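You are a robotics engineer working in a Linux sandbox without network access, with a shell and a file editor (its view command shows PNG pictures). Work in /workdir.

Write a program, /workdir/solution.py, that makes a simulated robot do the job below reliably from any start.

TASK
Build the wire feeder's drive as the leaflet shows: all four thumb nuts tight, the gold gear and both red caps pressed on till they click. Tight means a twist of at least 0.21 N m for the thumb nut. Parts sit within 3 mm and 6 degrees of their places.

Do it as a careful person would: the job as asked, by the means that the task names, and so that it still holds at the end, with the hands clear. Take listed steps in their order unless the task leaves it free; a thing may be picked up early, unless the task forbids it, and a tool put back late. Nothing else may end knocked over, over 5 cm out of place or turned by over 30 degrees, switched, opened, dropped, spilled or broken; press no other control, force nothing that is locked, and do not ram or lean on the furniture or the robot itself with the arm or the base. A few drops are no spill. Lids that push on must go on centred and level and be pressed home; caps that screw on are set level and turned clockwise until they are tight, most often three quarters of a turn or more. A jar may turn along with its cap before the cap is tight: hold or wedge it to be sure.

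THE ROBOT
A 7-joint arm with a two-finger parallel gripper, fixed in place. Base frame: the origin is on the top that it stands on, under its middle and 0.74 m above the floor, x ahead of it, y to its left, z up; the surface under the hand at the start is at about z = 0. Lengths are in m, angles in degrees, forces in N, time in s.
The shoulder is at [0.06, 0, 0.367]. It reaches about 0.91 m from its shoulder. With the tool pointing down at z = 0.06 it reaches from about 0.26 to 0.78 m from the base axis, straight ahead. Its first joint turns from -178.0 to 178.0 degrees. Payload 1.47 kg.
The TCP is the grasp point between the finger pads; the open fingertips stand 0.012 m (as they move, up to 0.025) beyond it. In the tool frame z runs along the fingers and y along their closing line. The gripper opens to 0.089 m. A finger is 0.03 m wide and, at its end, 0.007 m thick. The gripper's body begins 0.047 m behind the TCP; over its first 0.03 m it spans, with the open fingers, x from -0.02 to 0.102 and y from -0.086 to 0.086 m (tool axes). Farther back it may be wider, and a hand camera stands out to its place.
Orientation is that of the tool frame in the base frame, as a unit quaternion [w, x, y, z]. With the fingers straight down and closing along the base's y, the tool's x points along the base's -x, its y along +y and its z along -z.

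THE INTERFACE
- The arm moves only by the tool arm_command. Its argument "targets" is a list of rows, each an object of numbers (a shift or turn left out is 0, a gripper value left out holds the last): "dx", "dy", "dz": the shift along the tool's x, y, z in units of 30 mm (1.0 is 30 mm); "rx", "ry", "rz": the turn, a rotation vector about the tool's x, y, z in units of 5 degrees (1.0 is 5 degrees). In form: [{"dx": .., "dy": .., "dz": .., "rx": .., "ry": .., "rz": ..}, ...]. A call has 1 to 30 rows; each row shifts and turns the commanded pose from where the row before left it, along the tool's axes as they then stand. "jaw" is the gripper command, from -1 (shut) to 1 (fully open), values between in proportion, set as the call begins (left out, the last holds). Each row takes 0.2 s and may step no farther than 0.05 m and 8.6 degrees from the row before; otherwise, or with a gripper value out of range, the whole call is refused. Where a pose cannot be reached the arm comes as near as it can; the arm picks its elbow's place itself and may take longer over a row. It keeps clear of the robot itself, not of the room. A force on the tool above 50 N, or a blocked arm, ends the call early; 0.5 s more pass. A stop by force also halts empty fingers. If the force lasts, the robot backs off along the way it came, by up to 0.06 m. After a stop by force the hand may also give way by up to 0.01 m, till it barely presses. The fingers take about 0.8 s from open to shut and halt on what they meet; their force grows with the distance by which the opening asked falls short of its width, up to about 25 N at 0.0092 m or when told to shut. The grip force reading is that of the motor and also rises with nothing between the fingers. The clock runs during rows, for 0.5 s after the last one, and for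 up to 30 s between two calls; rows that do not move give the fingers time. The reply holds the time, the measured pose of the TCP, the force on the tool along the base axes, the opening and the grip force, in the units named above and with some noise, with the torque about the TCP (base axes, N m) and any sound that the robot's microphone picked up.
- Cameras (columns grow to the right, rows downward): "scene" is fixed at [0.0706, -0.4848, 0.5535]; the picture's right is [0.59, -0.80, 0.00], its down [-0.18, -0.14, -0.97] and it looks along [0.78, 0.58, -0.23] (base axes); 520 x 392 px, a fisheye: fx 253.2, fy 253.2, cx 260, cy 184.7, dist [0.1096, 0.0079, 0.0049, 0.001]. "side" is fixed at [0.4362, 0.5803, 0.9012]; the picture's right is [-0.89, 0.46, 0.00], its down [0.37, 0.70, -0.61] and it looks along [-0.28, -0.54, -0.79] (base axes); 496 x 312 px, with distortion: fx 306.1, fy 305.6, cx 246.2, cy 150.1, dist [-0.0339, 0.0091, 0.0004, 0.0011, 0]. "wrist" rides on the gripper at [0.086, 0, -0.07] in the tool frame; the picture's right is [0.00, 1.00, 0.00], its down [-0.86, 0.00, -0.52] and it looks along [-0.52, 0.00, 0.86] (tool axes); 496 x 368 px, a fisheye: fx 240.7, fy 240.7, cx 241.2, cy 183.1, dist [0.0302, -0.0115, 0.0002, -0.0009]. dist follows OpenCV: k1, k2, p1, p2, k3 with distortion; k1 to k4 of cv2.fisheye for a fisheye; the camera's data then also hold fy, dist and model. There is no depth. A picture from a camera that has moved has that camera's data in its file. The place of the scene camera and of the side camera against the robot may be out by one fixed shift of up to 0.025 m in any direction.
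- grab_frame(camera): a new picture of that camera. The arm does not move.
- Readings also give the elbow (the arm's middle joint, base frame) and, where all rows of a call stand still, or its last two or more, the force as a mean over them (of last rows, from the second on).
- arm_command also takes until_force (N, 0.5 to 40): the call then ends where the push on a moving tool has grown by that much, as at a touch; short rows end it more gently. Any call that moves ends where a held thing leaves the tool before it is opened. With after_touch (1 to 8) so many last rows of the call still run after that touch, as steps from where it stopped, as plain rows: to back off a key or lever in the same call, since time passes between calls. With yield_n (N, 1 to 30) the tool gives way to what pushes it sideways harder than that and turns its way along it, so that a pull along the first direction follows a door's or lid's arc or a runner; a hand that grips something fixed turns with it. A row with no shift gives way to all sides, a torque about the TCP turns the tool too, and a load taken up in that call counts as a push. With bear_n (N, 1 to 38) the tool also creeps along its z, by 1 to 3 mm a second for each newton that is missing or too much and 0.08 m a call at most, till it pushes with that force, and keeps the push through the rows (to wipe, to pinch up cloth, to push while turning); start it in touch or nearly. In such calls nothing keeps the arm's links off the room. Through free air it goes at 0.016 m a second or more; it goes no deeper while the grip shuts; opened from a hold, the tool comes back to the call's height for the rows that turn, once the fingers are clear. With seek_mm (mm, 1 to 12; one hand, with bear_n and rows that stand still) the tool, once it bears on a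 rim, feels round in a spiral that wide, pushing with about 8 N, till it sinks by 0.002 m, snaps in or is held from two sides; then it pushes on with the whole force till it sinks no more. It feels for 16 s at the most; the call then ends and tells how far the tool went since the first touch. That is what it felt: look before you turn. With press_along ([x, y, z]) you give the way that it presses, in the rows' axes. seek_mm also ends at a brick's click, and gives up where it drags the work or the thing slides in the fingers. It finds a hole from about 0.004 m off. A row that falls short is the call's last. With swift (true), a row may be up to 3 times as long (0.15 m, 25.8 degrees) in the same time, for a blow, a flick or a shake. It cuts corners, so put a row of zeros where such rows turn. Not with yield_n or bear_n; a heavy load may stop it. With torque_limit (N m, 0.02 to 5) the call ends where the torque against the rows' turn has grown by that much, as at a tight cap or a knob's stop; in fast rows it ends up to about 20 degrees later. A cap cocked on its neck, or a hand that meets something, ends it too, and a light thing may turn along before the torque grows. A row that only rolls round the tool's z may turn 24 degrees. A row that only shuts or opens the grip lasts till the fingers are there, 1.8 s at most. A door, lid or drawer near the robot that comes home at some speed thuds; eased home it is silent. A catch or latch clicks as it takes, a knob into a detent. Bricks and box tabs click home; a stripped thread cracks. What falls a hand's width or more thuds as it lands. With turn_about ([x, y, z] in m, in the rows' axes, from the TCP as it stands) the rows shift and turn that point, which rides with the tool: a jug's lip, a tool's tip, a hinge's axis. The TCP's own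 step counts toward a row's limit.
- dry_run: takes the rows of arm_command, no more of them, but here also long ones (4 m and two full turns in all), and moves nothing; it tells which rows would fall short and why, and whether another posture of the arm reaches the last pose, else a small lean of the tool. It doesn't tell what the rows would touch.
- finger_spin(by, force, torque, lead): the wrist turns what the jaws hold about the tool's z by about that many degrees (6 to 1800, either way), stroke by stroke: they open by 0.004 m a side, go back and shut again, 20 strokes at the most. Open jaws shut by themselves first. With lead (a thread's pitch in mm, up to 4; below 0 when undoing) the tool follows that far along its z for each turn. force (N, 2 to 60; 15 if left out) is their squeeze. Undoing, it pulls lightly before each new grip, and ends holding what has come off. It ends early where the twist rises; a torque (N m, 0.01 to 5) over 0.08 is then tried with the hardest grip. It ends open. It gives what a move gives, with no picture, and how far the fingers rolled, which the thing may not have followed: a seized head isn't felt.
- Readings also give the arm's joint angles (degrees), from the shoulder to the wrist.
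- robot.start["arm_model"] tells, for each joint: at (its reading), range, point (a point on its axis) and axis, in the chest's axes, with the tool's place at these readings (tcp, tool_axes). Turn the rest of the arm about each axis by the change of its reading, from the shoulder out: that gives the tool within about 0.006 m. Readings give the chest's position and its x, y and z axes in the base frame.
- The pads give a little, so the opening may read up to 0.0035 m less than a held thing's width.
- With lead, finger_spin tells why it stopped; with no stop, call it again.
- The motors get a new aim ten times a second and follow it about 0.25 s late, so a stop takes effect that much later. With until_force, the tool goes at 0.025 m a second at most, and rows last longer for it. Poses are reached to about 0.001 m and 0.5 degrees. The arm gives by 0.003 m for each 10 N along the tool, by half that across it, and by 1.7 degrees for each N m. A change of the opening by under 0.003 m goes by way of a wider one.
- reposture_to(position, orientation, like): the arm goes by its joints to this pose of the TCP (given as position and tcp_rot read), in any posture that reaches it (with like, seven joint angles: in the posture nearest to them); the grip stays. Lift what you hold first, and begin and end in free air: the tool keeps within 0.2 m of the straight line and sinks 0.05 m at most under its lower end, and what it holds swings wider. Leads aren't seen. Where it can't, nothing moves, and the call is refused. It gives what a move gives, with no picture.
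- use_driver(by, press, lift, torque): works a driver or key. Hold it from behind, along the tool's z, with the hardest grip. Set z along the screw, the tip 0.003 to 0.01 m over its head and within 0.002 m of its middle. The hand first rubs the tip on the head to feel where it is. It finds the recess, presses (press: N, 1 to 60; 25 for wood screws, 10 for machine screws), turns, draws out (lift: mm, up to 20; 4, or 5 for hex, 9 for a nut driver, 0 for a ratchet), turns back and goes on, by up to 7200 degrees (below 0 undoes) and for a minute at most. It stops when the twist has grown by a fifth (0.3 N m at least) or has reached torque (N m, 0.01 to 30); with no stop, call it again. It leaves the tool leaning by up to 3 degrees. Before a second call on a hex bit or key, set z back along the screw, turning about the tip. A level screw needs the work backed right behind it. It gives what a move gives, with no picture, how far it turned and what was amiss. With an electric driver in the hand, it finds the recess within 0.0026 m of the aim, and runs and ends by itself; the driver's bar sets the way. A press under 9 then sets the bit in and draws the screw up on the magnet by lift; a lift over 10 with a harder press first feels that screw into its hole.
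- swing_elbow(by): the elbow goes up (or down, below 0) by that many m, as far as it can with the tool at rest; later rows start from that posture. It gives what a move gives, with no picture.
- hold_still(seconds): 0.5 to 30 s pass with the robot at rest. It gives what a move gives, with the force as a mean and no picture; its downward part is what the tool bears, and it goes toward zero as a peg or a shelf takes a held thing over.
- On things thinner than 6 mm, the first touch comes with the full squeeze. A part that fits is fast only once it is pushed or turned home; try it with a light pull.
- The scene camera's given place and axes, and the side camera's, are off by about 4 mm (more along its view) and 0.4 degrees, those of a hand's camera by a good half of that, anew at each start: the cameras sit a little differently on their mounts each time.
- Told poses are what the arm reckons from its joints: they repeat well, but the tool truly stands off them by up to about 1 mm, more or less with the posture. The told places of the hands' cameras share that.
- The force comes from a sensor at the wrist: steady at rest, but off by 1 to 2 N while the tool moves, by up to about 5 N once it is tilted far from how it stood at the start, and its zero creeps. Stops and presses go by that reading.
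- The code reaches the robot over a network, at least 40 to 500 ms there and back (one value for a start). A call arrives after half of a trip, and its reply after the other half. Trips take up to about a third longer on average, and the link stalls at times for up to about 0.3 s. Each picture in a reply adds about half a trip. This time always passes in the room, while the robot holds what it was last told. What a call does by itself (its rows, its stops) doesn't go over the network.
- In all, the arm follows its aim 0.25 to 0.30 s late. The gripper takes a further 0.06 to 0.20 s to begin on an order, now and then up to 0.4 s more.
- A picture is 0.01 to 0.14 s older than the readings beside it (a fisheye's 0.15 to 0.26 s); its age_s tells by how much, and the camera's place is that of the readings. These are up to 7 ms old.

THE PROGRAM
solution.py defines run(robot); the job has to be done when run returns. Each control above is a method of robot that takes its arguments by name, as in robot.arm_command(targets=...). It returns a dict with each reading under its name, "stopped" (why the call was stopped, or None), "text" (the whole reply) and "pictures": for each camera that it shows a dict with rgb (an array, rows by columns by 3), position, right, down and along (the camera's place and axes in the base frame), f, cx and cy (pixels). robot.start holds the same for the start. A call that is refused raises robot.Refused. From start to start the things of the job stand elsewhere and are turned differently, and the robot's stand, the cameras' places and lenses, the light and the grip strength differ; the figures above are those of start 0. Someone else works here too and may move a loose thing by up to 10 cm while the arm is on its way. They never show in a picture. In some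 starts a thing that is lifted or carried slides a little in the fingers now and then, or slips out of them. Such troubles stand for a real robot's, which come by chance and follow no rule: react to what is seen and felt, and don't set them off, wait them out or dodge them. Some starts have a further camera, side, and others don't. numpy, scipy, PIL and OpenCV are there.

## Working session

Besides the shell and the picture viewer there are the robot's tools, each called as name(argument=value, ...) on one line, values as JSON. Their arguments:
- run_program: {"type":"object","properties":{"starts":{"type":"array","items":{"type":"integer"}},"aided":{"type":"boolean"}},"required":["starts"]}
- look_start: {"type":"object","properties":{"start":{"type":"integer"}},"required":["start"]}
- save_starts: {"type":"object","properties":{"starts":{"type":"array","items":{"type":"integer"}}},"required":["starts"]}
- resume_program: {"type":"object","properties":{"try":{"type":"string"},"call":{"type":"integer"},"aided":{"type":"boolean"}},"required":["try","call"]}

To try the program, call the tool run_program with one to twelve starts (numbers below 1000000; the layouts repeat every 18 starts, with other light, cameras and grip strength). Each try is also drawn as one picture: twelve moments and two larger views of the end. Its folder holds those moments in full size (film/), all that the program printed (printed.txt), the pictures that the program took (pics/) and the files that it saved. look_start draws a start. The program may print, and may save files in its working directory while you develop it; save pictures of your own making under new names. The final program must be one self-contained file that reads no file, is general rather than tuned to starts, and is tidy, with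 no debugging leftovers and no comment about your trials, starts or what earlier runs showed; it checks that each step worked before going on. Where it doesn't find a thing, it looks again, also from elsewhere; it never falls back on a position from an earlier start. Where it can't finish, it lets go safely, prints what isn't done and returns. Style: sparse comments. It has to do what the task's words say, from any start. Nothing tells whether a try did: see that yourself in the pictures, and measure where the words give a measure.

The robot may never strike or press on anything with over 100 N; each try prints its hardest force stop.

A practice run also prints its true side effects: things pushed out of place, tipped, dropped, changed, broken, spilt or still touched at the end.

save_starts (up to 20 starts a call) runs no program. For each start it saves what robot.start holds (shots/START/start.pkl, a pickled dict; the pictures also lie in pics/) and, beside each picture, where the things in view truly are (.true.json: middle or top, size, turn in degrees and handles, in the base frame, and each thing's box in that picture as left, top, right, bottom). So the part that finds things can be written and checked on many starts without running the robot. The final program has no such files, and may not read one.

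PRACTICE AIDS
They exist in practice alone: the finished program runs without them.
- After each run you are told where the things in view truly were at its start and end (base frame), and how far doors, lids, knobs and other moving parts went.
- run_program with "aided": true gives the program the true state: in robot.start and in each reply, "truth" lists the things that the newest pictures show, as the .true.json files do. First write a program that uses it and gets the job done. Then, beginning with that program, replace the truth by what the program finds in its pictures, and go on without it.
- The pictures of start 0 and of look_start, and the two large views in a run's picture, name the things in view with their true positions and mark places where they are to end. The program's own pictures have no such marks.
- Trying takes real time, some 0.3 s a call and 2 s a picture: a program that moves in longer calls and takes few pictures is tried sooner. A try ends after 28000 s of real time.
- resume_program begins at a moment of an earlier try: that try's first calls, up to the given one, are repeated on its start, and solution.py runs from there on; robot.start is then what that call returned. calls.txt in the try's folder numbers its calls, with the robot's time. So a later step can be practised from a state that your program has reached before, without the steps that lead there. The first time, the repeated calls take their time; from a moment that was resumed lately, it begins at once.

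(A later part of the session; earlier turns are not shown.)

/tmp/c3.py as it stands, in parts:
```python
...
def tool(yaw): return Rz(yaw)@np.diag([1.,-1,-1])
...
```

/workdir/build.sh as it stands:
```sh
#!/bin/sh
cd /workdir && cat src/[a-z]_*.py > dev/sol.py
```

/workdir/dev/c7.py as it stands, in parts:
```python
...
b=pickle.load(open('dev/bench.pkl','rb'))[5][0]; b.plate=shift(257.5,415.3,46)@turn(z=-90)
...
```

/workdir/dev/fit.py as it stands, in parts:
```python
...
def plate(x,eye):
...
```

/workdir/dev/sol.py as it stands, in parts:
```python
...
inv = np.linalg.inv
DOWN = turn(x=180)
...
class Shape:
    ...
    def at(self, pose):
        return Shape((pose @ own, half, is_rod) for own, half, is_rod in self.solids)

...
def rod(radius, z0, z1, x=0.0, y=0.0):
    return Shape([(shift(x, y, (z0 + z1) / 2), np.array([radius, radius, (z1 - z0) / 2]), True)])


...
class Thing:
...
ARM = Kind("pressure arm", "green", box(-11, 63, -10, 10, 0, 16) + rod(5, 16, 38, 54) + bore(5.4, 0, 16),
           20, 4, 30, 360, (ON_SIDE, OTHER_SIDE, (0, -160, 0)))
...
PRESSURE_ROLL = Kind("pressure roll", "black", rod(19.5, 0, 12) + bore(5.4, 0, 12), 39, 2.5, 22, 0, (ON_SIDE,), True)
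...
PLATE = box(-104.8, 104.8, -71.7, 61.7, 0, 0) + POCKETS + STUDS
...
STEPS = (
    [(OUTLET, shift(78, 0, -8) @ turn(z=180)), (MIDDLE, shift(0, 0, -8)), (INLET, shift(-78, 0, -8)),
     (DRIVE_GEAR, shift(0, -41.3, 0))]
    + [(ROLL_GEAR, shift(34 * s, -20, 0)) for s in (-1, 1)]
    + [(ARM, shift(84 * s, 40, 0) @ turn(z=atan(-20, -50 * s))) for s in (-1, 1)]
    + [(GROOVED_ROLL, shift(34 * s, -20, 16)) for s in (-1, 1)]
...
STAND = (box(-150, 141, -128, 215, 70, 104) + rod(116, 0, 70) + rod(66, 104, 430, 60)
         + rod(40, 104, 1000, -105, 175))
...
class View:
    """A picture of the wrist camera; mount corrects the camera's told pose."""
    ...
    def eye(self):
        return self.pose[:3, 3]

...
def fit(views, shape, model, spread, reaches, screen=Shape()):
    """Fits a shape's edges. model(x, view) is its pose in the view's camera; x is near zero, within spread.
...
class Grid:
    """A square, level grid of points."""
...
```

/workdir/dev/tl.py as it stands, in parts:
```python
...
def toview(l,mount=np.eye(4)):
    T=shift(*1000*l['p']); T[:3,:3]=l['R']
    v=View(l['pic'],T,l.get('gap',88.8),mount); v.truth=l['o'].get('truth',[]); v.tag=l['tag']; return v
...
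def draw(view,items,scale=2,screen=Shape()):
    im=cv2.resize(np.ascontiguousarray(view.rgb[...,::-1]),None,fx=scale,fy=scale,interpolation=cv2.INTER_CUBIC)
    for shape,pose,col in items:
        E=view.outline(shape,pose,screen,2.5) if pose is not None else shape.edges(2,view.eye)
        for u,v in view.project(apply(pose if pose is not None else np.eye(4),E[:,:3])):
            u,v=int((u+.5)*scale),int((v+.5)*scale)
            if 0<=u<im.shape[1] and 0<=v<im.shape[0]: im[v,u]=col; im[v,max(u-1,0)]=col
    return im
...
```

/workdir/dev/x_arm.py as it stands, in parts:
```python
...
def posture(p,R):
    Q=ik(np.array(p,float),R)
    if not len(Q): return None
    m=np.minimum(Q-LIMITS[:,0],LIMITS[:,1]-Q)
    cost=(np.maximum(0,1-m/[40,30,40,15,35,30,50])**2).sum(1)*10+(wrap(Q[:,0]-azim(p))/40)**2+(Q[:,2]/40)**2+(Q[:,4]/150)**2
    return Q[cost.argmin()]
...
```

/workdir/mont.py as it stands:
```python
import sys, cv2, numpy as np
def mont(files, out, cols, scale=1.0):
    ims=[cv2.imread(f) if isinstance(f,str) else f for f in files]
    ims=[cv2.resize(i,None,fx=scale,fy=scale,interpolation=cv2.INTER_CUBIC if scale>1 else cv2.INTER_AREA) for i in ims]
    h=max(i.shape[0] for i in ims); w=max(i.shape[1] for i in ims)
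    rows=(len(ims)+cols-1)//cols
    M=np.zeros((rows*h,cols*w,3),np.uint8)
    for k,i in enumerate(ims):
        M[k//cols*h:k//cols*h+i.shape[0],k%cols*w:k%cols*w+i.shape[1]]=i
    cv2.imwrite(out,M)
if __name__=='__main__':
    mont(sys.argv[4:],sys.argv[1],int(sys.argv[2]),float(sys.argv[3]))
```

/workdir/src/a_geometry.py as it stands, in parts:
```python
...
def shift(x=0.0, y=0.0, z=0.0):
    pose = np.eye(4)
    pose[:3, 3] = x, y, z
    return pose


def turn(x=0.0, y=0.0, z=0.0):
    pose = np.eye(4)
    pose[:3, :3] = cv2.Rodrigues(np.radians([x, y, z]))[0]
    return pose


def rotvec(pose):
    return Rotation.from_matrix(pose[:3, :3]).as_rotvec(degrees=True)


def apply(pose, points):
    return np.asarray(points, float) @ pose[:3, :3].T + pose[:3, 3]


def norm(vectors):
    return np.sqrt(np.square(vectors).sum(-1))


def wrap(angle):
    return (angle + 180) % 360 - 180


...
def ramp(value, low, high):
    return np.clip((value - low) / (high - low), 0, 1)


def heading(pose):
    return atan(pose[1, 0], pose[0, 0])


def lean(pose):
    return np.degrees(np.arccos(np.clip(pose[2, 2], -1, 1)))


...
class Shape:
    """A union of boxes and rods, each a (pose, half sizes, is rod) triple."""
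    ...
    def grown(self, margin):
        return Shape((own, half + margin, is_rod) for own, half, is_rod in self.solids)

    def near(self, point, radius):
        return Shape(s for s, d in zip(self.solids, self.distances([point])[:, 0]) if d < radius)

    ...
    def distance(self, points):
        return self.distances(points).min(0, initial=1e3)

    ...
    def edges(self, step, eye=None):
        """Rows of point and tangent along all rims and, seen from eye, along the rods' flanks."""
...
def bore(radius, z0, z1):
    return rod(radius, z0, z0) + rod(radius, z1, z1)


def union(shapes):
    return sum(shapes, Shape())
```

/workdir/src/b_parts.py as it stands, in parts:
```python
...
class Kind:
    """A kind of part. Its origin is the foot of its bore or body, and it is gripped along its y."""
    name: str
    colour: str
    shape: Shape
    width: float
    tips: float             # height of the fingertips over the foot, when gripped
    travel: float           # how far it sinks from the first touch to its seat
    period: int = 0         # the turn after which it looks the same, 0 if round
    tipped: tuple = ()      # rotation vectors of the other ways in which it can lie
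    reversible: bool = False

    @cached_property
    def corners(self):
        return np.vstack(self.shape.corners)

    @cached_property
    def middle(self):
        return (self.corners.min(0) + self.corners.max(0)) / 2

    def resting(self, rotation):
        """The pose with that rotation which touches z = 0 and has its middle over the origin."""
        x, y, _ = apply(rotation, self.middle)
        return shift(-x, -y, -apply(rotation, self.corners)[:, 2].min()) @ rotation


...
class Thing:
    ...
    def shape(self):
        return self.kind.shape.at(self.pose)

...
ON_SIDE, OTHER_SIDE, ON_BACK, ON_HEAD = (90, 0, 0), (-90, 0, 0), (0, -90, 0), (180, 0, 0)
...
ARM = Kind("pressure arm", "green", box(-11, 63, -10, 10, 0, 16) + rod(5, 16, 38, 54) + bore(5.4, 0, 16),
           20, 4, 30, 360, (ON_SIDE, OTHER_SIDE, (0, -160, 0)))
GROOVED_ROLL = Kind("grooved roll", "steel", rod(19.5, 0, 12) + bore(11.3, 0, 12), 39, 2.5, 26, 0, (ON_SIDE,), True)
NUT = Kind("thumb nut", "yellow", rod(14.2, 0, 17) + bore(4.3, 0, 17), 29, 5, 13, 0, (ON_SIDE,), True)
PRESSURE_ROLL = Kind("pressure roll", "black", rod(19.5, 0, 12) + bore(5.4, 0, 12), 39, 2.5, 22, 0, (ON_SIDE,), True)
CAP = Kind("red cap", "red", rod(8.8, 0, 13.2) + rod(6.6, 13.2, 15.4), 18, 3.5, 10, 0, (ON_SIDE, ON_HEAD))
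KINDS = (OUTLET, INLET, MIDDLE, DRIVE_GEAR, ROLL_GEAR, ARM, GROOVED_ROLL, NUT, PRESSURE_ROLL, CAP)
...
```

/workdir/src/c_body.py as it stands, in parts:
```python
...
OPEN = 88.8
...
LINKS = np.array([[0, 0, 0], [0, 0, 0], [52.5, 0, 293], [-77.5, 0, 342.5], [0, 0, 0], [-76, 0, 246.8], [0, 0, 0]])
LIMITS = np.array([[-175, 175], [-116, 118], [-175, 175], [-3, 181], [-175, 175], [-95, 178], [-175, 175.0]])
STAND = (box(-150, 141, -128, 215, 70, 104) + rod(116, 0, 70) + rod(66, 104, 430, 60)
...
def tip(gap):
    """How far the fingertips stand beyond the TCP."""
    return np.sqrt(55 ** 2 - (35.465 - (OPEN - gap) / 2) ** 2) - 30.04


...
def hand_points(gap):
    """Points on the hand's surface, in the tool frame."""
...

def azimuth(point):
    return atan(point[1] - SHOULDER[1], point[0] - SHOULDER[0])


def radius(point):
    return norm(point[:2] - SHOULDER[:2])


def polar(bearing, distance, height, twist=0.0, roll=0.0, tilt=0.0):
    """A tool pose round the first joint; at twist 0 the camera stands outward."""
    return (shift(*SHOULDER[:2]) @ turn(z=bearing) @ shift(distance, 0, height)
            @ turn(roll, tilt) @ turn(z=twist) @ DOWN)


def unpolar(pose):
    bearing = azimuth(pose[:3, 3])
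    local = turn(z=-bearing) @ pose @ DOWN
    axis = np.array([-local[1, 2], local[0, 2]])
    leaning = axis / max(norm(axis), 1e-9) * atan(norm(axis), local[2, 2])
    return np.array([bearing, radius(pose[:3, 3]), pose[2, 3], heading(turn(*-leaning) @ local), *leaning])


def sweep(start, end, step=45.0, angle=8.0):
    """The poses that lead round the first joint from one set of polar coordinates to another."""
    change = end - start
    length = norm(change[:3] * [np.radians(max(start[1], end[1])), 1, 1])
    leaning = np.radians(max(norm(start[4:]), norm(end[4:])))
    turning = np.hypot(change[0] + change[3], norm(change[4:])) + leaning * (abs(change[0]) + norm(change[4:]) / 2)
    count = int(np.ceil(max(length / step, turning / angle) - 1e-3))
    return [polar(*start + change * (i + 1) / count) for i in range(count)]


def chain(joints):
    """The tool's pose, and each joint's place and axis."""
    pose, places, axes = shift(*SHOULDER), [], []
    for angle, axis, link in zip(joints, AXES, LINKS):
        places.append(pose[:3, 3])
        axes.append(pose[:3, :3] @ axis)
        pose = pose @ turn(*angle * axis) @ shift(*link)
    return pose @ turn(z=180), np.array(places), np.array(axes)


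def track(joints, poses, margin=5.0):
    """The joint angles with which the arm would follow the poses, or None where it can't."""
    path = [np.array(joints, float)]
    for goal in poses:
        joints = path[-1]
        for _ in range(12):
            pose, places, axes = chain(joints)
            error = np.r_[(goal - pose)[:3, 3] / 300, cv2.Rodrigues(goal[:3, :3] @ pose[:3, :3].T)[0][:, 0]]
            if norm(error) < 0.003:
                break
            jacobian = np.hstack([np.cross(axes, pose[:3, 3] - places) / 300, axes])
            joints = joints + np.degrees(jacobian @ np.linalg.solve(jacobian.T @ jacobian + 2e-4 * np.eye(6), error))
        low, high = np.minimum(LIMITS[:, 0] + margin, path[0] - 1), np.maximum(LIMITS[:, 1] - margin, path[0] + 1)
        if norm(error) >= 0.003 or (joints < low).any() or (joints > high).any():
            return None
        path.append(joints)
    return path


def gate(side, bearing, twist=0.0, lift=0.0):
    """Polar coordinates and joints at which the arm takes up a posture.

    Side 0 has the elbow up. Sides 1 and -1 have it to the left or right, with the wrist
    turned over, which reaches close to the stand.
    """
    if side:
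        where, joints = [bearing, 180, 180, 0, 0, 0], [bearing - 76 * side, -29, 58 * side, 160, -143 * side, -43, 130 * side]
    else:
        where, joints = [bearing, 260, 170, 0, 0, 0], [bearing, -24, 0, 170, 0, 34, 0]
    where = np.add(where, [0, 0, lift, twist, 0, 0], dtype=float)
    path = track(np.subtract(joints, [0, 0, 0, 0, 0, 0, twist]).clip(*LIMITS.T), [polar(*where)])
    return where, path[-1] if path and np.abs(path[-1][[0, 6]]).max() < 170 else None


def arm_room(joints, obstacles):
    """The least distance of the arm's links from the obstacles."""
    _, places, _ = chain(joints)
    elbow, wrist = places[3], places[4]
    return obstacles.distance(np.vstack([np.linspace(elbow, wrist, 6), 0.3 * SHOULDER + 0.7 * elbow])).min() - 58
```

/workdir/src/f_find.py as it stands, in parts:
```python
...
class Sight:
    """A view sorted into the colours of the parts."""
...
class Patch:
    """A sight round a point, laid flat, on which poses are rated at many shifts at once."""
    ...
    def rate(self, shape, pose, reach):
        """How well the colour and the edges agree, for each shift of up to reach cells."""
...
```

```bash
cd /workdir && cat > dev/c9.py <<'E'
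from tl import *
np.set_printoptions(precision=0)
H=hand_points(40)
def ev(j0,j1):
    T=[chain(j0+(j1-j0)*t)[0] for t in np.linspace(0,1,15)]
    P=np.array([t[:3,3] for t in T]); L=np.linspace(P[0],P[-1],15); A=np.vstack([apply(t,H[::3]) for t in T])
    return dict(dev=norm(P-L).max().round(),sink=(min(P[0,2],P[-1,2])-P[:,2].min()).round(),low=A[:,2].min().round(),rmax=norm(A[:,:2]-[60,0]).max().round(),stand=STAND.distance(A).min().round(),tilt=max(lean(t@DOWN) for t in T).round())
print(ev(np.array([0.5,-12.4,-0.6,153.5,-0.2,38.9,0]),np.array([87.,58,-113,172,-117,-61,5])))
print(ev(np.array([0.5,-12.4,-0.6,153.5,-0.2,38.9,0]),np.array([-87.,58,113,172,117,-61,-95])))
print(ev(np.array([0.5,-12.4,-0.6,153.5,-0.2,38.9,0]),np.array([63.3,59.6,-92.2,129.8,-115.6,-72.8,44.9])))
for seed in ([80,56,-104,166,-112,-60,95],[-95,-56,70,166,-118,-62,100]):
 R=[]
 for r0,z0,r1,z1 in product((240,280,330,400),(160,220,280,340),(170,200,240,290,340),(160,200,260)):
    w0=np.array([0,r0,z0,0,0,0.]); w1=np.array([0,r1,z1,0,0,0.])
    j0=track([0,-24,0,170,0,34,0],[polar(*w0)]); j1=track(seed,[polar(*w1)])
    if j0 and j1: R.append(((r0,z0,r1,z1),j1[-1],{k:float(v) for k,v in ev(j0[-1],j1[-1]).items()}))
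 R=[r for r in R if r[2]['sink']<25 and r[2]['stand']>15 and r[2]['low']>110]
 for r in sorted(R,key=lambda r:r[2]['dev'])[:14]: print(*r)
 print()
E
OPENBLAS_NUM_THREADS=1 python3 dev/c9.py
```

```text
{'dev': np.float64(135.0), 'sink': np.float64(95.0), 'low': np.float64(34.0), 'rmax': np.float64(461.0), 'stand': np.float64(24.0), 'tilt': np.float64(14.0)}
{'dev': np.float64(135.0), 'sink': np.float64(96.0), 'low': np.float64(33.0), 'rmax': np.float64(459.0), 'stand': np.float64(26.0), 'tilt': np.float64(13.0)}
{'dev': np.float64(161.0), 'sink': np.float64(62.0), 'low': np.float64(103.0), 'rmax': np.float64(556.0), 'stand': np.float64(208.0), 'tilt': np.float64(30.0)}
(240, 160, 290, 260) [  73.   57. -107.  136. -125.  -78.  116.] {'dev': 156.0, 'sink': 18.0, 'low': 111.0, 'rmax': 481.0, 'stand': 113.0, 'tilt': 27.0}
(240, 160, 340, 260) [  65.   57. -100.  125. -122.  -79.  120.] {'dev': 167.0, 'sink': 0.0, 'low': 136.0, 'rmax': 520.0, 'stand': 113.0, 'tilt': 33.0}
(280, 160, 340, 260) [  65.   57. -100.  125. -122.  -79.  120.] {'dev': 167.0, 'sink': 0.0, 'low': 132.0, 'rmax': 535.0, 'stand': 152.0, 'tilt': 32.0}
(330, 160, 340, 260) [  65.   57. -100.  125. -122.  -79.  120.] {'dev': 168.0, 'sink': 7.0, 'low': 123.0, 'rmax': 557.0, 'stand': 202.0, 'tilt': 32.0}
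(400, 160, 340, 260) [  65.   57. -100.  125. -122.  -79.  120.] {'dev': 173.0, 'sink': 13.0, 'low': 116.0, 'rmax': 595.0, 'stand': 212.0, 'tilt': 34.0}
(280, 340, 340, 160) [  61.   57.  -85.  131. -113.  -65.  116.] {'dev': 207.0, 'sink': 21.0, 'low': 111.0, 'rmax': 571.0, 'stand': 152.0, 'tilt': 34.0}
(240, 340, 340, 160) [  61.   57.  -85.  131. -113.  -65.  116.] {'dev': 212.0, 'sink': 18.0, 'low': 114.0, 'rmax': 560.0, 'stand': 112.0, 'tilt': 33.0}

(240, 160, 170, 160) [ -95.  -55.   70.  168. -117.  -60.   98.] {'dev': 225.0, 'sink': 0.0, 'low': 136.0, 'rmax': 422.0, 'stand': 42.0, 'tilt': 50.0}
(280, 160, 170, 160) [ -95.  -55.   70.  168. -117.  -60.   98.] {'dev': 228.0, 'sink': 0.0, 'low': 136.0, 'rmax': 449.0, 'stand': 42.0, 'tilt': 50.0}
(240, 160, 200, 160) [ -99.  -54.   76.  162. -115.  -60.  101.] {'dev': 235.0, 'sink': 0.0, 'low': 136.0, 'rmax': 431.0, 'stand': 73.0, 'tilt': 52.0}
(330, 160, 170, 160) [ -95.  -55.   70.  168. -117.  -60.   98.] {'dev': 236.0, 'sink': 0.0, 'low': 136.0, 'rmax': 485.0, 'stand': 42.0, 'tilt': 50.0}
(280, 160, 200, 160) [ -99.  -54.   76.  162. -115.  -60.  101.] {'dev': 238.0, 'sink': 0.0, 'low': 136.0, 'rmax': 457.0, 'stand': 73.0, 'tilt': 51.0}
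(280, 220, 170, 160) [ -95.  -55.   70.  168. -117.  -60.   98.] {'dev': 240.0, 'sink': 0.0, 'low': 136.0, 'rmax': 446.0, 'stand': 42.0, 'tilt': 55.0}
(240, 160, 170, 200) [ -92.  -59.   61.  165. -125.  -67.  102.] {'dev': 241.0, 'sink': 0.0, 'low': 136.0, 'rmax': 424.0, 'stand': 43.0, 'tilt': 55.0}
(330, 220, 170, 160) [ -95.  -55.   70.  168. -117.  -60.   98.] {'dev': 241.0, 'sink': 0.0, 'low': 136.0, 'rmax': 482.0, 'stand': 42.0, 'tilt': 54.0}
(240, 220, 170, 160) [ -95.  -55.   70.  168. -117.  -60.   98.] {'dev': 244.0, 'sink': 0.0, 'low': 136.0, 'rmax': 421.0, 'stand': 42.0, 'tilt': 57.0}
(280, 160, 170, 200) [ -92.  -59.   61.  165. -125.  -67.  102.] {'dev': 244.0, 'sink': 0.0, 'low': 136.0, 'rmax': 452.0, 'stand': 43.0, 'tilt': 54.0}
(330, 160, 200, 160) [ -99.  -54.   76.  162. -115.  -60.  101.] {'dev': 247.0, 'sink': 0.0, 'low': 136.0, 'rmax': 491.0, 'stand': 73.0, 'tilt': 52.0}
(240, 160, 200, 200) [ -96.  -58.   67.  160. -122.  -67.  105.] {'dev': 248.0, 'sink': 0.0, 'low': 136.0, 'rmax': 436.0, 'stand': 73.0, 'tilt': 56.0}
(280, 220, 200, 160) [ -99.  -54.   76.  162. -115.  -60.  101.] {'dev': 249.0, 'sink': 0.0, 'low': 136.0, 'rmax': 454.0, 'stand': 73.0, 'tilt': 57.0}
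(240, 160, 240, 160) [-105.  -54.   82.  154. -114.  -61.  105.] {'dev': 251.0, 'sink': 0.0, 'low': 136.0, 'rmax': 451.0, 'stand': 112.0, 'tilt': 55.0}
```

```bash
cd /workdir && cat > dev/c9.py <<'E'
from tl import *
np.set_printoptions(precision=0)
def sv(j):
    pose,places,axes=chain(j); J=np.hstack([np.cross(axes,pose[:3,3]-places)/300,axes]); return round(np.linalg.svd(J)[1][-1],3)
print('test',sv([70.9,42.4,-88.1,176.8,-91.9,-42.4,-14.3]),sv([106.9,30.9,-38.4,123.7,34.3,36.3,175]))
for name,seed,r0,z0 in (('reg',[0,-24,0,170,0,34,0],260,160),('outer',[65,57,-100,125,-122,-79,120],330,260),('outer2',[70,68,-100,125,-115,-85,110],330,260),('home',[80,62,-100,164,-110,-66,98],200,160)):
    w0=np.array([0,r0,z0,0,0,0.]); j=track(seed,[polar(*w0)])[-1]; print(name,j,sv(j))
    for r,z,tw in ((150,84,0),(150,84,130),(150,84,-60),(140,30,0),(170,30,0),(200,84,0),(230,84,0),(250,84,0),(250,84,150),(250,30,0),(340,30,0),(500,30,0),(600,30,0),(690,30,0),(705,30,0),(712,30,0)):
        w=np.array([0,r,z,tw,0,0.]); u=w.copy(); u[2]=150
        p=track(j,sweep(w0,u)+sweep(u,w),0)
        if p: print('     ',r,z,tw,p[-1],chain(p[-1])[1][3],sv(p[-1]))
E
OPENBLAS_NUM_THREADS=1 python3 dev/c9.py; python3 - <<'E'
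import pickle
s=pickle.load(open('/workdir/shots/0/start.pkl','rb')); print([j['range'] for j in s['arm_model']['joints']] if 'joints' in s['arm_model'] else s['arm_model'])
for i in range(18):
    s=pickle.load(open(f'/workdir/shots/{i}/start.pkl','rb')); print(i,s['position'],s['joint angles'])
E
```

```text
test 0.154 0.398
reg [  0. -22.   0. 171.   0.  32.   0.] 0.406
      230 84 0 [ -0.  -3.   0. 176.  -0.   7.   0.] [ 98.   0. 662.] 0.091
      250 84 0 [ -0.  -0.   0. 173.  -0.   8.   0.] [112.  -0. 660.] 0.101
      250 84 150 [  36.   -0.  -36.  173.   -1.    8. -150.] [112.  -1. 660.] 0.06
      250 30 0 [  0.  19.  -0. 169.  -0.  -8.   0.] [205.   0. 627.] 0.199
      340 30 0 [  0.  24.  -0. 153.  -0.   3.   0.] [226.  -0. 614.] 0.233
      500 30 0 [  0.  38.   0. 120.  -0.  22.   0.] [283.   0. 565.] 0.401
      600 30 0 [-0. 51.  0. 93. -0. 36.  0.] [321.   0. 510.] 0.349
      690 30 0 [-0. 70.  0. 57. -0. 53.  0.] [353.   0. 419.] 0.192
      705 30 0 [ 0. 75.  0. 46. -0. 58.  0.] [357.   0. 391.] 0.135
      712 30 0 [ 0. 79.  0. 39. -0. 62.  0.] [358.   0. 371.] 0.096
outer [  67.   57. -101.  128. -123.  -78.  119.] 0.414
      150 84 0 [ 71.  38. -90. 177. -94. -38.  76.] [168. 152. 599.] 0.141
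      150 84 130 [  65.   13.  -87.  172. -120.  -15.  -32.] [136.  39. 652.] 0.084
      150 84 -60 [ 72.  60. -84. 177. -86. -59. 136.] [187. 228. 511.] 0.193
      170 30 0 [ 47.  42. -56. 175. -61. -39.  54.] [239. 129. 567.] 0.155
      200 84 0 [ 67.  46. -82. 166. -95. -46.  87.] [193. 180. 563.] 0.208
      230 84 0 [ 65.  51. -79. 159. -96. -50.  92.] [206. 190. 544.] 0.246
      250 84 0 [ 63.  54. -78. 155. -97. -52.  95.] [215. 193. 532.] 0.269
      250 84 150 [  37.   23.  -49.  148. -133.  -24.  -25.] [200.  56. 624.] 0.179
      250 30 0 [ 54.  56. -63. 155. -83. -48.  85.] [248. 179. 512.] 0.22
      340 30 0 [ 51.  67. -65. 132. -92. -57. 104.] [272. 186. 463.] 0.29
      500 30 0 [  34.   83.  -68.   83. -100.  -70.  135.] [330. 124. 383.] 0.251
outer2 [  65.   67. -105.  129. -117.  -86.  114.] 0.449
      150 84 0 [ 72.  56. -85. 177. -87. -55.  76.] [185. 217. 528.] 0.184
      150 84 130 [  61.   11.  -82.  171. -125.  -14.  -25.] [136.  31. 653.] 0.076
      150 84 -60 [ 74.  72. -81. 176. -82. -71. 138.] [187. 255. 451.] 0.218
      140 30 0 [ 52.  52. -55. 179. -56. -51.  53.] [247. 169. 525.] 0.152
      170 30 0 [ 58.  58. -62. 172. -66. -55.  67.] [237. 199. 500.] 0.191
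      200 84 0 [ 70.  62. -82. 166. -89. -61.  86.] [199. 229. 496.] 0.259
      230 84 0 [ 68.  65. -81. 159. -91. -64.  91.] [209. 231. 481.] 0.297
      250 84 0 [ 66.  67. -80. 155. -91. -65.  94.] [217. 230. 472.] 0.319
      250 84 150 [  46.   27.  -60.  150. -122.  -27.  -36.] [202.  81. 616.] 0.188
      250 30 0 [ 61.  69. -68. 154. -79. -62.  88.] [241. 221. 452.] 0.283
      340 30 0 [ 55.  77. -70. 132. -87. -67. 105.] [265. 210. 416.] 0.336
      500 30 0 [ 36.  89. -75.  83. -93. -75. 134.] [327. 131. 361.] 0.259
home [  79.   62. -103.  163. -111.  -67.   97.] 0.337
      150 84 0 [ 72.  51. -86. 177. -89. -50.  75.] [182. 200. 551.] 0.172
      150 84 130 [  62.   12.  -84.  171. -123.  -14.  -28.] [136.  33. 653.] 0.078
      150 84 -60 [ 73.  64. -83. 177. -84. -64. 137.] [188. 240. 489.] 0.203
      140 30 0 [ 48.  47. -53. 180. -54. -47.  49.] [248. 148. 544.] 0.146
      170 30 0 [ 55.  53. -60. 173. -66. -50.  63.] [240. 178. 523.] 0.177
      200 84 0 [ 69.  56. -82. 166. -91. -56.  86.] [198. 213. 523.] 0.241
      230 84 0 [ 67.  59. -80. 159. -93. -58.  91.] [209. 214. 510.] 0.275
      250 84 0 [ 65.  61. -79. 155. -94. -59.  94.] [216. 215. 502.] 0.296
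      250 84 150 [  46.   27.  -60.  150. -121.  -28.  -36.] [202.  82. 616.] 0.189
      250 30 0 [ 58.  63. -66. 154. -81. -55.  87.] [245. 203. 481.] 0.255
      340 30 0 [ 53.  71. -68. 132. -90. -61. 104.] [270. 197. 444.] 0.309
      500 30 0 [ 35.  85. -70.  83. -98. -71. 134.] [329. 127. 376.] 0.253
{'at': [-48.33, -16.59, 5.33, 138.57, 1.79, 57.95, 135.79], 'range': [[-175.0, 175.0], [-116.0, 118.0], [-175.0, 175.0], [-3.0, 181.0], [-175.0, 175.0], [-95.0, 178.0], [-175.0, 175.0]], 'point': [[0.06, 0.0, 0.0], [0.06, 0.0, 0.0], [0.0044, 0.0625, 0.2808], [0.0413, 0.0283, 0.2958], [0.2808, -0.2009, 0.1798], [0.2808, -0.2009, 0.1798], [0.3353, -0.2539, 0.0828]], 'axis': [[0.0, 0.0, 1.0], [0.747, 0.6648, 0.0], [-0.1898, 0.2133, 0.9584], [0.6845, 0.7285, -0.0265], [0.6081, -0.5907, -0.5304], [0.6968, 0.7173, -0.0001], [0.0002, -0.0003, -1.0]], 'slides': [False, False, False, False, False, False, False], 'tcp': [0.3353, -0.2539, -0.067], 'tool_axes': [[-1.0, -0.0008, -0.0002], [-0.0008, 1.0, -0.0003], [0.0002, -0.0003, -1.0]]}
0 [0.3355, -0.2539, 0.3001] [-48.3, -16.6, 5.3, 138.6, 1.8, 57.9, 135.8]
1 [0.351, -0.319, 0.3226] [-51.3, -6.7, 3.5, 125.1, 0.5, 61.6, 132.1]
2 [0.4282, -0.201, 0.3638] [-59.7, -12.4, 28.6, 122.3, 6.4, 68.8, 146.0]
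3 [0.3722, 0.1232, 0.2849] [66.3, -31.6, -41.5, 146.1, -23.5, 60.7, -138.7]
4 [0.4557, -0.0817, 0.2952] [-100.5, -54.3, 71.3, 129.3, 51.3, 80.4, 127.5]
5 [0.2315, 0.3981, 0.3596] [60.2, -8.1, 6.2, 120.3, 0.9, 67.8, -114.1]
6 [0.3879, 0.1408, 0.3195] [73.2, -30.5, -44.0, 138.4, -22.8, 66.3, -137.1]
7 [0.3778, 0.1041, 0.3565] [65.0, -36.6, -38.1, 137.2, -22.5, 74.3, -140.8]
8 [0.4055, -0.2229, 0.3557] [-41.6, -12.3, 8.1, 125.1, 1.9, 67.1, 145.6]
9 [0.4859, 0.0003, 0.3634] [85.2, -38.2, -68.1, 118.9, -35.7, 79.8, -150.4]
10 [0.4587, -0.0609, 0.3304] [-96.4, -52.4, 67.2, 125.9, 47.2, 83.9, 132.3]
11 [0.3293, 0.3479, 0.3311] [46.4, -5.7, 5.7, 122.6, 0.7, 63.0, -128.3]
12 [0.0564, 0.38, 0.37] [79.5, -19.0, 9.8, 128.7, 3.3, 70.1, -92.5]
13 [0.4565, 0.0617, 0.3679] [88.3, -40.9, -62.0, 122.9, -35.9, 81.2, -140.2]
14 [0.3205, -0.3426, 0.3375] [-56.3, -7.7, 3.4, 123.6, 0.5, 64.1, 126.9]
15 [0.3784, 0.3352, 0.2913] [40.8, 0.9, 5.7, 122.1, -0.1, 57.1, -133.4]
16 [0.3235, -0.3221, 0.3222] [-54.9, -9.8, 4.0, 128.3, 0.8, 61.4, 128.7]
17 [0.4756, 0.1247, 0.2958] [108.0, -42.9, -77.5, 124.4, -44.0, 73.0, -129.4]
```

```bash
cd /workdir && python3 - <<'E'
import re
p='src/c_body.py'; s=open(p).read()
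s=s.replace("LIMITS = np.array([[-175, 175], [-116, 118], [-175, 175], [-3, 181], [-175, 175], [-95, 178], [-175, 175.0]])",
"LIMITS = np.array([[-168, 168], [-110, 112], [-168, 168], [44, 179], [-168, 168], [-90, 170], [-168, 168.0]])")
a=s.index('def azimuth(point)')
s=s[:a]+'''def room(poses, gap, obstacles, load=None):
    """The least distance of the hand and its load from the obstacles, less an allowance for all but the fingers."""
    points = hand_points(round(gap))
    allowance = 6 * ramp(tip(gap) - points[:, 2], 30, 70)
    if load:
        carried = load.shape.edges(8)[:, :3]
        points, allowance = np.vstack([points, carried]), np.r_[allowance, np.full(len(carried), 8)]
    return min((obstacles.near(pose[:3, 3], 230).distance(apply(pose, points)) - allowance).min() for pose in poses)


'''+s[a:]
a=s.index('def sweep('); b=s.index('def chain(')
s=s[:a]+'''def sweep(*corners):
    """Polar coordinates, one row of the arm apart, that lead from the first corner through the others."""
    way = []
    for start, end in zip(corners, corners[1:]):
        change = end - start
        length = norm(change[:3] * [np.radians(max(start[1], end[1])), 1, 1])
        leaning = np.radians(max(norm(start[4:]), norm(end[4:])))
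        turning = np.hypot(change[0] + change[3], norm(change[4:]) + leaning * abs(change[0]))
        way += list(np.linspace(start, end, 1 + int(np.ceil(max(length / 46, turning / 7.5) - 1e-3)))[1:])
    return way


'''+s[b:]
s=s.replace("def track(joints, poses, margin=5.0):","def track(joints, poses):").replace("np.minimum(LIMITS[:, 0] + margin, path[0] - 1), np.maximum(LIMITS[:, 1] - margin, path[0] + 1)","np.minimum(LIMITS[:, 0], path[0] - 2), np.maximum(LIMITS[:, 1], path[0] + 2)")
a=s.index('def gate('); b=s.index('def arm_room(')
s=s[:a]+'''def gate(side, bearing, twist=0.0):
    """The pose and joints at which the arm takes up a posture.

    Side 0 has the elbow up. Sides 1 and -1 have it to the left or right, with the wrist
    turned over, which reaches close to the stand.
    """
    if side:
        pose = polar(bearing, 330, 255, twist)
        joints = [bearing + 66 * side, 63, -103 * side, 129, -119 * side, -82, 116 * side - twist]
    else:
        pose, joints = polar(bearing, 260, 170, twist), [bearing, -24, 0, 170, 0, 34, -twist]
    path = track(np.clip(joints, *LIMITS.T), [pose])
    return pose, path and path[-1]


'''+s[b:]
open(p,'w').write(s)
p='src/b_parts.py'; s=open(p).read()
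s=s.replace("    reversible: bool = False\n","    reversible: bool = False\n    offset: float = 0.0     # where along its x it is gripped\n")
s=s.replace("20, 4, 30, 360, (ON_SIDE, OTHER_SIDE, (0, -160, 0)))","20, 4, 30, 360, (ON_SIDE, OTHER_SIDE, (0, -160, 0)), offset=4)")
s=s.replace("29, 5, 13, 0, (ON_SIDE,), True)","29, 3.5, 13, 0, (ON_SIDE,), True)")
s=s.replace('''PRESSURE_ROLL = Kind("pressure roll", "black", rod(19.5, 0, 12) + bore(5.4, 0, 12), 39, 2.5, 22, 0, (ON_SIDE,), True)''','''PRESSURE_ROLL = Kind("pressure roll", "black", rod(19.5, 0, 12) + bore(5.4, 0, 12),
                     39, 2.5, 22, 0, (ON_SIDE,), True, offset=6)''')
open(p,'w').write(s)
E
cat > src/g_arm.py <<'E'


# ---------------------------------------------------------------- moving the arm

class Trouble(Exception):
    """A step went wrong; another try may mend it."""


def row(step):
    values = np.r_[step[:3, 3] / 30, rotvec(step) / 5].round(5)
    return dict(zip(("dx", "dy", "dz", "rx", "ry", "rz"), values.tolist()))


def close_to(pose, other, distance, angle):
    error = inv(pose) @ other
    return norm(error[:3, 3]) < distance and norm(rotvec(error)) < angle


def line(start, end, step=45.0):
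    change = inv(start) @ end
    count = int(max(norm(change[:3, 3]) / step, norm(rotvec(change)) / 7.5)) + 1
    return [start @ shift(*change[:3, 3] * i / count) @ turn(*rotvec(change) * i / count) for i in range(1, count + 1)]


class Arm:
    """The robot, with the pose that its rows start from and the part that it holds."""

    def __init__(self, robot):
        self.robot, self.side, self.mount = robot, 0, np.eye(4)
        self.obstacles, self.ground = STAND, Shape()
        self.load, self.width, self.clicked = None, 0.0, False
        self.read(robot.start)

    def read(self, reply, aim=None):
        w, x, y, z = reply["tcp_rot"]
        self.pose = self.aim = shift(*1000 * np.array(reply["position"]))
        self.pose[:3, :3] = Rotation.from_quat([x, y, z, w]).as_matrix()
        self.joints, self.gap = np.array(reply["joint angles"], float), 1000 * reply["finger_gap"]
        self.twist, self.stopped = reply["wrist_torque"][2], reply.get("stopped")
        self.clicked |= any(sound in str(reply.get("heard")) for sound in ("snap", "click"))
        if aim is not None and close_to(self.pose, aim, 2, 1):
            error = inv(self.pose) @ aim
            self.aim = self.pose @ shift(*0.6 * error[:3, 3]) @ turn(*0.6 * rotvec(error))

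    def follow(self, poses, gap=None, **options):
        """Runs through the poses and tells whether it got to the last."""
        if gap is not None:
            options["jaw"] = float(np.clip(2 * gap / OPEN - 1, -1, 1))
        for first in range(0, len(poses), 30):
            batch = poses[first:first + 30]
            rows = [row(inv(a) @ b) for a, b in zip([self.aim] + batch, batch)]
            self.read(self.robot.arm_command(targets=rows, **options), batch[-1])
            if self.load and self.gap < self.width - 5:
                raise Trouble(f"the {self.load.kind.name} slipped out of the fingers")
            if self.stopped or not close_to(self.pose, batch[-1], 6, 3):
                return False
        return True

    def move(self, goal, gap=None):
        if not self.follow(line(self.aim, goal), gap):
            raise Trouble("the arm fell short of its aim")

    def feel(self, goal, force=5, gap=None):
        """Moves gently toward the goal and tells whether it touched something."""
        self.follow([self.aim] * 2 * (gap is not None) + line(self.aim, goal, 10), gap, until_force=force)
        return bool(self.stopped)

    def press(self, force, rows=3, **options):
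        self.follow([self.aim] * rows, bear_n=force, **options)

    def grip(self, gap):
        self.follow([self.aim], gap)

    def look(self):
        return View(self.robot.grab_frame(camera="wrist")["pictures"]["wrist"], self.pose, self.gap, self.mount)

    def reposture(self, side, pose, joints):
        x, y, z, w = Rotation.from_matrix(pose[:3, :3]).as_quat().tolist()
        self.read(self.robot.reposture_to(position=(pose[:3, 3] / 1000).tolist(), orientation=[w, x, y, z],
                                          like=joints.tolist()), pose)
        if np.abs(self.joints - joints).max() > 45:
            raise Trouble("the arm didn't take up its posture")
        self.side = side

    def postures(self, side, joints, poses):
        """The joints along the poses, if the arm can follow them clear of the obstacles."""
        if not side and radius(apply(poses[-1], (0, 0, -120))) < 255:
            return None
        path = track(joints, poses)
        return path if path and min(arm_room(q, self.obstacles) for q in path[:0:-2]) > 0 else None

    def reaches(self, pose):
        end = unpolar(pose)
        for side in (0, -1, 1):
            start, joints = gate(side, end[0])
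            poses = [polar(*where) for where in np.linspace(unpolar(start), end, 6)]
            if joints is not None and self.postures(side, joints, poses):
                return True
        return False

    def leg(self, side, pose, joints, goals, gap):
        """The rows' poses to the first goal, as low as is safe, if the arm can go on to the other goals."""
        start, end = unpolar(pose), unpolar(goals[0])
        end[3] = start[3] + joints[6] - wrap(start[3] + joints[6] - end[3])
        inward = [np.array([where[0], 300, where[2], where[3], 0, 0]) for where in (start, end)]
        for corners in ([start, end], [start, *inward, end]):
            way = np.array([start] + sweep(*corners))
            if not self.postures(side, joints, [polar(*where) for where in way[::3]] + goals):
                continue
            for where in way:
                while (free := room([polar(*where)], gap, self.obstacles + self.ground, self.load)) < 8 and where[2] < 260:
                    where[2] += 12 - free
                if free < 8:
                    break
            else:
                way[:, 2] = cv2.dilate(way[:, 2:3].copy(), np.ones((3, 1)))[:, 0]
                poses = [polar(*where) for where in sweep(start, *way, end)] or goals[:1]
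                if self.postures(side, joints, poses + goals):
                    return poses
        return None

    def routes(self, goals, gap):
        """Ways to the goals: rows, the gates to pass by the joints, and rows again."""
        if direct := self.leg(self.side, self.aim, self.joints, goals, gap):
            yield direct, [], []
        here, there = unpolar(self.aim), unpolar(goals[0])
        likely = 1 if there[3] > 45 else -1
        bearings = sorted(range(-80, 81, 20), key=lambda b: (b - here[0]) ** 2 + (b - there[0]) ** 2)
        for side, bearing in product((0, likely, -likely), bearings):
            sides = [side] if side == self.side else list(dict.fromkeys((self.side, 0, side)))
            gates = [(s, *gate(s, bearing, np.clip(there[3], -45, 45))) for s in sides]
            if any(joints is None for _, _, joints in gates):
                continue
            swing = [q for a, b in zip(gates, gates[1:]) for q in np.linspace(a[2], b[2], 9)]
            if all(room([chain(q)[0]], gap, self.obstacles) > 25 and arm_room(q, self.obstacles) > 0 for q in swing):
                last = self.leg(*gates[-1], goals, gap)
                if last and (first := self.leg(self.side, self.aim, self.joints, [gates[0][1]], gap)):
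                    yield first, gates[len(gates) > 1:], last

    def go(self, goal, gap=None, then=()):
        """Travels to the goal, in a posture that also reaches the poses in then."""
        for first, gates, last in self.routes([goal, *then], max(self.gap, gap or 0)):
            arrived = self.follow(first, gap)
            for passage in gates if arrived else ():
                self.reposture(*passage)
            if not (arrived and self.follow(last)):
                raise Trouble("the arm fell short of its aim")
            return
        raise Trouble("the arm found no way")

    def roll_room(self, direction):
        """How far the hand can roll about its own axis; positive is clockwise from above."""
        joints, angle = self.joints, 0
        while abs(angle) < 330:
            pose = self.pose @ turn(z=angle + 10 * direction)
            path = track(joints, [pose])
            if not path or room([pose], self.gap, self.obstacles) < 12 or arm_room(path[-1], self.obstacles) < 0:
                break
            joints, angle = path[-1], angle + 10 * direction
        return angle

    def roll(self, angle, gap, sink=0.0, step=23.5, **options):
        """Sets the fingers, sinks, and then rolls the hand."""
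        count = int(np.ceil(abs(angle) / step))
        lowered = self.aim @ shift(z=sink)
        self.follow([self.aim] * 3 + [lowered @ turn(z=a) for a in np.linspace(0, angle, count + 1)], gap, **options)
E
cat > dev/c10.py <<'E'
from tl import *
L=pickle.load(open('runs/011_start5/log.pkl','rb')); mount=pickle.load(open('dev/cal5.pkl','rb')); print(mount)
print([l['tag'] for l in L][:12], L[3].keys())
E
./build.sh; python3 dev/c10.py; cat dev/c7.py
```

```text
{'cx': np.float64(-1.325168098700264), 'cy': np.float64(-3.012310456304694), 'cz': np.float64(-1.5260080064407289), 'ca': np.float64(-0.024737057780007364), 'cb': np.float64(-0.18646104242067899), 'cc': np.float64(0.11527932056158592), 'x': np.float64(257.51717333812087), 'y': np.float64(415.31604466240793), 'z': np.float64(45.99913677442534), 'yaw': np.float64(-90.06842528874728), 'W': np.float64(104.6806545025312), 'v0': np.float64(-71.64138755886296), 'v1': np.float64(61.619204769890565), 'mw': np.float64(10.674228584013393), 'ph': np.float64(7.599427457014025), 'pu': np.float64(77.81820044624972), 'pw': np.float64(12.578162894800974), 'ru': np.float64(33.94239946058381), 'rv': np.float64(-19.97574587158805), 'rr': np.float64(4.977098501079606), 'au': np.float64(83.92444510548667), 'av': np.float64(39.947581561978474), 'ar': np.float64(5.0176633534735835), 's1u': np.float64(48.281112886888536), 's1v': np.float64(40.43784464492936), 's2u': np.float64(58.28743733939535), 's2v': np.float64(15.23873324204159), 'sr': np.float64(3.0724432091798755), 'rh': np.float64(42.10660933305002), 'ah': np.float64(30.034427929394468), 'tr': np.float64(2.9001016559578794), 'dv': np.float64(-41.278656204173714), 'dr': np.float64(5.034859197593965), 'dh': np.float64(19.993237344689938), 'dtr': np.float64(3.6882626691846903)}
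['look outlet guide', 'pre outlet guide', 'lift outlet guide', 'hover outlet guide', 'after outlet guide', 'look middle guide', 'pre middle guide', 'lift middle guide', 'hover middle guide', 'after middle guide', 'look inlet guide', 'pre inlet guide'] dict_keys(['tag', 'pic', 'o', 'p', 'R'])
from tl import *
c=pickle.load(open('dev/cal5.pkl','rb'))
M=shift(c['cx'],c['cy'],c['cz'])@turn(c['ca'],c['cb'],c['cc'])
b=pickle.load(open('dev/bench.pkl','rb'))[5][0]; b.plate=shift(257.5,415.3,46)@turn(z=-90)
for run in ('011_start5','008_start5'):
  for l in pickle.load(open(f'runs/{run}/log.pkl','rb')):
    if not l.get('t') or l['t']['centre'][2]>0.04: continue
    v=toview(l,M); t=truething(l['t']); t0=time.time()
    S=[Sight(v,b.tint,b.fixed.grown(2))]
    F=find_parts(S,b,t.middle,90)
    f=min(F,key=lambda f:norm(f.middle-t.middle),default=None)
    print(l['tag'],'->',f and (f.kind.name==t.kind.name,(f.middle-t.middle)[:2].round(1).tolist(),round(wrap(yawof(f)-yawof(t)),1) if t.kind.period else '',round(f.score,2)),[f'{o.kind.name} {o.score:.2f}' for o in F if o is not f],'%.1fs'%(time.time()-t0))
```

```bash
cd /workdir && cat >> src/f_find.py <<'E'


def find_load(sight, load):
    """The held part as the picture shows it, in the tool frame; it may have slid or tipped in the fingers."""
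    view, kind = sight.view, load.kind
    patch = Patch(sight, Grid(apply(view.tool, load.middle), 85, 1.0), kind.colour)

    def fitted(start, spread):
        def slid(x):
            across, along, pitch = start + x
            return shift(*load.middle + (across, 0, along)) @ turn(y=pitch) @ shift(*-load.middle) @ load.pose

        x, support = fit([view], kind.shape, lambda x, _: inv(view.pose) @ view.tool @ slid(x), spread, (6, 3, 2))
        return Thing(kind, slid(x), (patch.rate(kind.shape, view.tool @ slid(x), 0).sum() + support) / 3)

    square = fitted((0, 0, 0), (3, 0.001, 0.001))
    loose = max((fitted(start, (5, 5, 10)) for start in product((-7, 0, 7), (-6, 0, 6, 12), (-15, 0, 15))),
                key=lambda thing: thing.score)
    return square, loose
E
cat > dev/c10.py <<'E'
from tl import *
c=pickle.load(open('dev/cal5.pkl','rb'))
M=shift(c['cx'],c['cy'],c['cz'])@turn(c['ca'],c['cb'],c['cc'])
b=pickle.load(open('dev/bench.pkl','rb'))[5][0]; b.plate=shift(257.5,415.3,46)@turn(z=-90.07)
L=pickle.load(open('runs/011_start5/log.pkl','rb'))
J={'outlet guide':(0,24,(258.4,336.9)),'middle guide':(1,24,(257.8,415.4)),'inlet guide':(2,24,None),'drive gear':(3,13.5,(216.6,414.9)),'roll gear':(4,17.5,(237.7,449.1)),'pressure arm':(7,4,None),'grooved roll':(8,2,(238,450)),'thumb nut':(10,6,None),'pressure roll':(15,2,None),'roll cap':(17,4,None)}
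built=[];ims=[]
for l in L:
    if not l['tag'].startswith('hover') or l['tag'][6:] not in J: continue
    i,th,fin=J.pop(l['tag'][6:]); kind,place=STEPS[i]; l['gap']=kind.width; v=toview(l,M)
    seat=b.plate@place; held=inv(v.tool)@seat
    yaw=round(heading(DOWN@held)/180)*180 if kind.period else 0
    held=shift(round(held[0,3]/2)*2 if kind in(ARM,PRESSURE_ROLL) else 0,0,th+tip(kind.width))@DOWN@turn(z=yaw)
    t0=time.time(); S=Sight(v,b.tint,Shape()); load=Thing(kind,held)
    sq,lo=find_load(S,load); t1=time.time()
    f=lambda t:'%s pitch %.1f sc %.2f'%((t.middle-load.middle)[[0,2]].round(1),rotvec(t.pose@inv(held))[1],t.score)
    screen=union(t.shape for t in built).grown(1)+lo.shape.at(v.tool).grown(2)
    out=[]
    for sp in ((2,2,.001,.001),(2,2,2,.5)):
        x,s=fit([v],PLATE,lambda x,w:inv(w.pose)@shift(*x[:3])@b.plate@turn(z=x[3]),sp,(4,2.5,2),screen); out.append((x.round(2).tolist(),round(s,2)))
    print(l['tag'],f(sq),'|',f(lo),'%.1fs'%(t1-t0),out)
    ims.append(draw(v,[(kind.shape,v.tool@sq.pose,(0,0,255)),(kind.shape,v.tool@lo.pose,(0,255,0)),(PLATE,shift(*x[:3])@b.plate,(255,255,0))],2)[130:620,170:810])
    built.append(Thing(kind,seat))
mont(ims,'/tmp/a.png',3,0.85)
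E
./build.sh; OPENBLAS_NUM_THREADS=1 python3 dev/c10.py
```

```text
Traceback (most recent call last):
  File "/workdir/dev/c10.py", line 15, in <module>
    sq,lo=find_load(S,load); t1=time.time()
          ~~~~~~~~~^^^^^^^^
  File "/workdir/dev/sol.py", line 797, in find_load
    square = fitted((0, 0, 0), (3, 0.001, 0.001))
  File "/workdir/dev/sol.py", line 795, in fitted
    return Thing(kind, slid(x), (patch.rate(kind.shape, view.tool @ slid(x), 0).sum() + support) / 3)
                                 ^^^^^^^^^^^^^^^^^^^^^^^^^^^^^^^^^^^^^^^^^^^^^^^^^^
AttributeError: 'tuple' object has no attribute 'sum'
```

View /tmp/a.png

```text
The path /tmp/a.png does not exist. Please provide a valid path.
```

```bash
cd /workdir && sed -i 's/(patch.rate(kind.shape, view.tool @ slid(x), 0).sum() + support) \/ 3)/(np.sum(patch.rate(kind.shape, view.tool @ slid(x), 0)) + support) \/ 3)/' src/f_find.py && ./build.sh; OPENBLAS_NUM_THREADS=1 python3 dev/c10.py
```

```text
hover outlet guide [0.2 0. ] pitch -0.0 sc 0.56 | [-2.2  1.9] pitch -0.9 sc 0.59 0.3s [([0.27, 0.03, -0.0, -0.0], np.float64(0.89)), ([0.27, 0.1, -0.14, -0.01], np.float64(0.89))]
hover middle guide [-0.7  0. ] pitch 0.0 sc 0.51 | [-2.8  2.6] pitch 2.3 sc 0.58 0.2s [([-0.14, -0.4, -0.0, 0.0], np.float64(0.89)), ([-0.13, -0.39, -0.17, 0.02], np.float64(0.9))]
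hover inlet guide [2. 0.] pitch -0.0 sc 0.37 | [-5.9 13.3] pitch -1.1 sc 0.48 0.3s [([0.02, 0.18, -0.0, 0.0], np.float64(0.86)), ([0.06, 0.22, -0.08, 0.07], np.float64(0.86))]
hover drive gear [ 0.6 -0. ] pitch 0.0 sc 0.49 | [ 2.5 -1.5] pitch 2.4 sc 0.48 0.3s [([-0.09, -0.02, 0.0, 0.0], np.float64(0.87)), ([-0.05, -0.03, 0.06, 0.09], np.float64(0.86))]
hover roll gear [0.8 0. ] pitch -0.0 sc 0.32 | [1.5 0.1] pitch 6.2 sc 0.34 0.4s [([-0.09, 0.35, 0.0, 0.0], np.float64(0.87)), ([-0.07, 0.37, 0.13, 0.07], np.float64(0.87))]
hover pressure arm [-0.8 -0. ] pitch -0.0 sc 0.41 | [-3.3  2.2] pitch -1.5 sc 0.45 0.3s [([0.32, -0.06, 0.0, 0.0], np.float64(0.94)), ([0.3, -0.1, 0.09, 0.05], np.float64(0.93))]
hover grooved roll [0.4 0. ] pitch 0.0 sc 0.47 | [-0.8  1.4] pitch -0.2 sc 0.49 0.3s [([-0.06, 0.13, 0.0, 0.0], np.float64(0.86)), ([-0.04, 0.16, 0.11, 0.04], np.float64(0.86))]
hover thumb nut [-0.5 -0. ] pitch -0.0 sc 0.51 | [-8.5  6.6] pitch -7.7 sc 0.58 0.3s [([-0.13, 0.31, 0.0, 0.0], np.float64(0.87)), ([-0.14, 0.36, 0.36, 0.03], np.float64(0.86))]
hover pressure roll [1. 0.] pitch 0.0 sc 0.68 | [-0.2  1.4] pitch -0.0 sc 0.72 0.3s [([0.03, 0.15, -0.0, 0.0], np.float64(0.8)), ([-0.07, 0.15, -0.3, 0.09], np.float64(0.8))]
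hover roll cap [0. 0.] pitch -0.0 sc 0.53 | [-1.4  1.5] pitch -2.3 sc 0.55 0.2s [([-0.12, -0.09, -0.0, 0.0], np.float64(0.79)), ([-0.13, -0.1, -0.03, 0.11], np.float64(0.79))]
```

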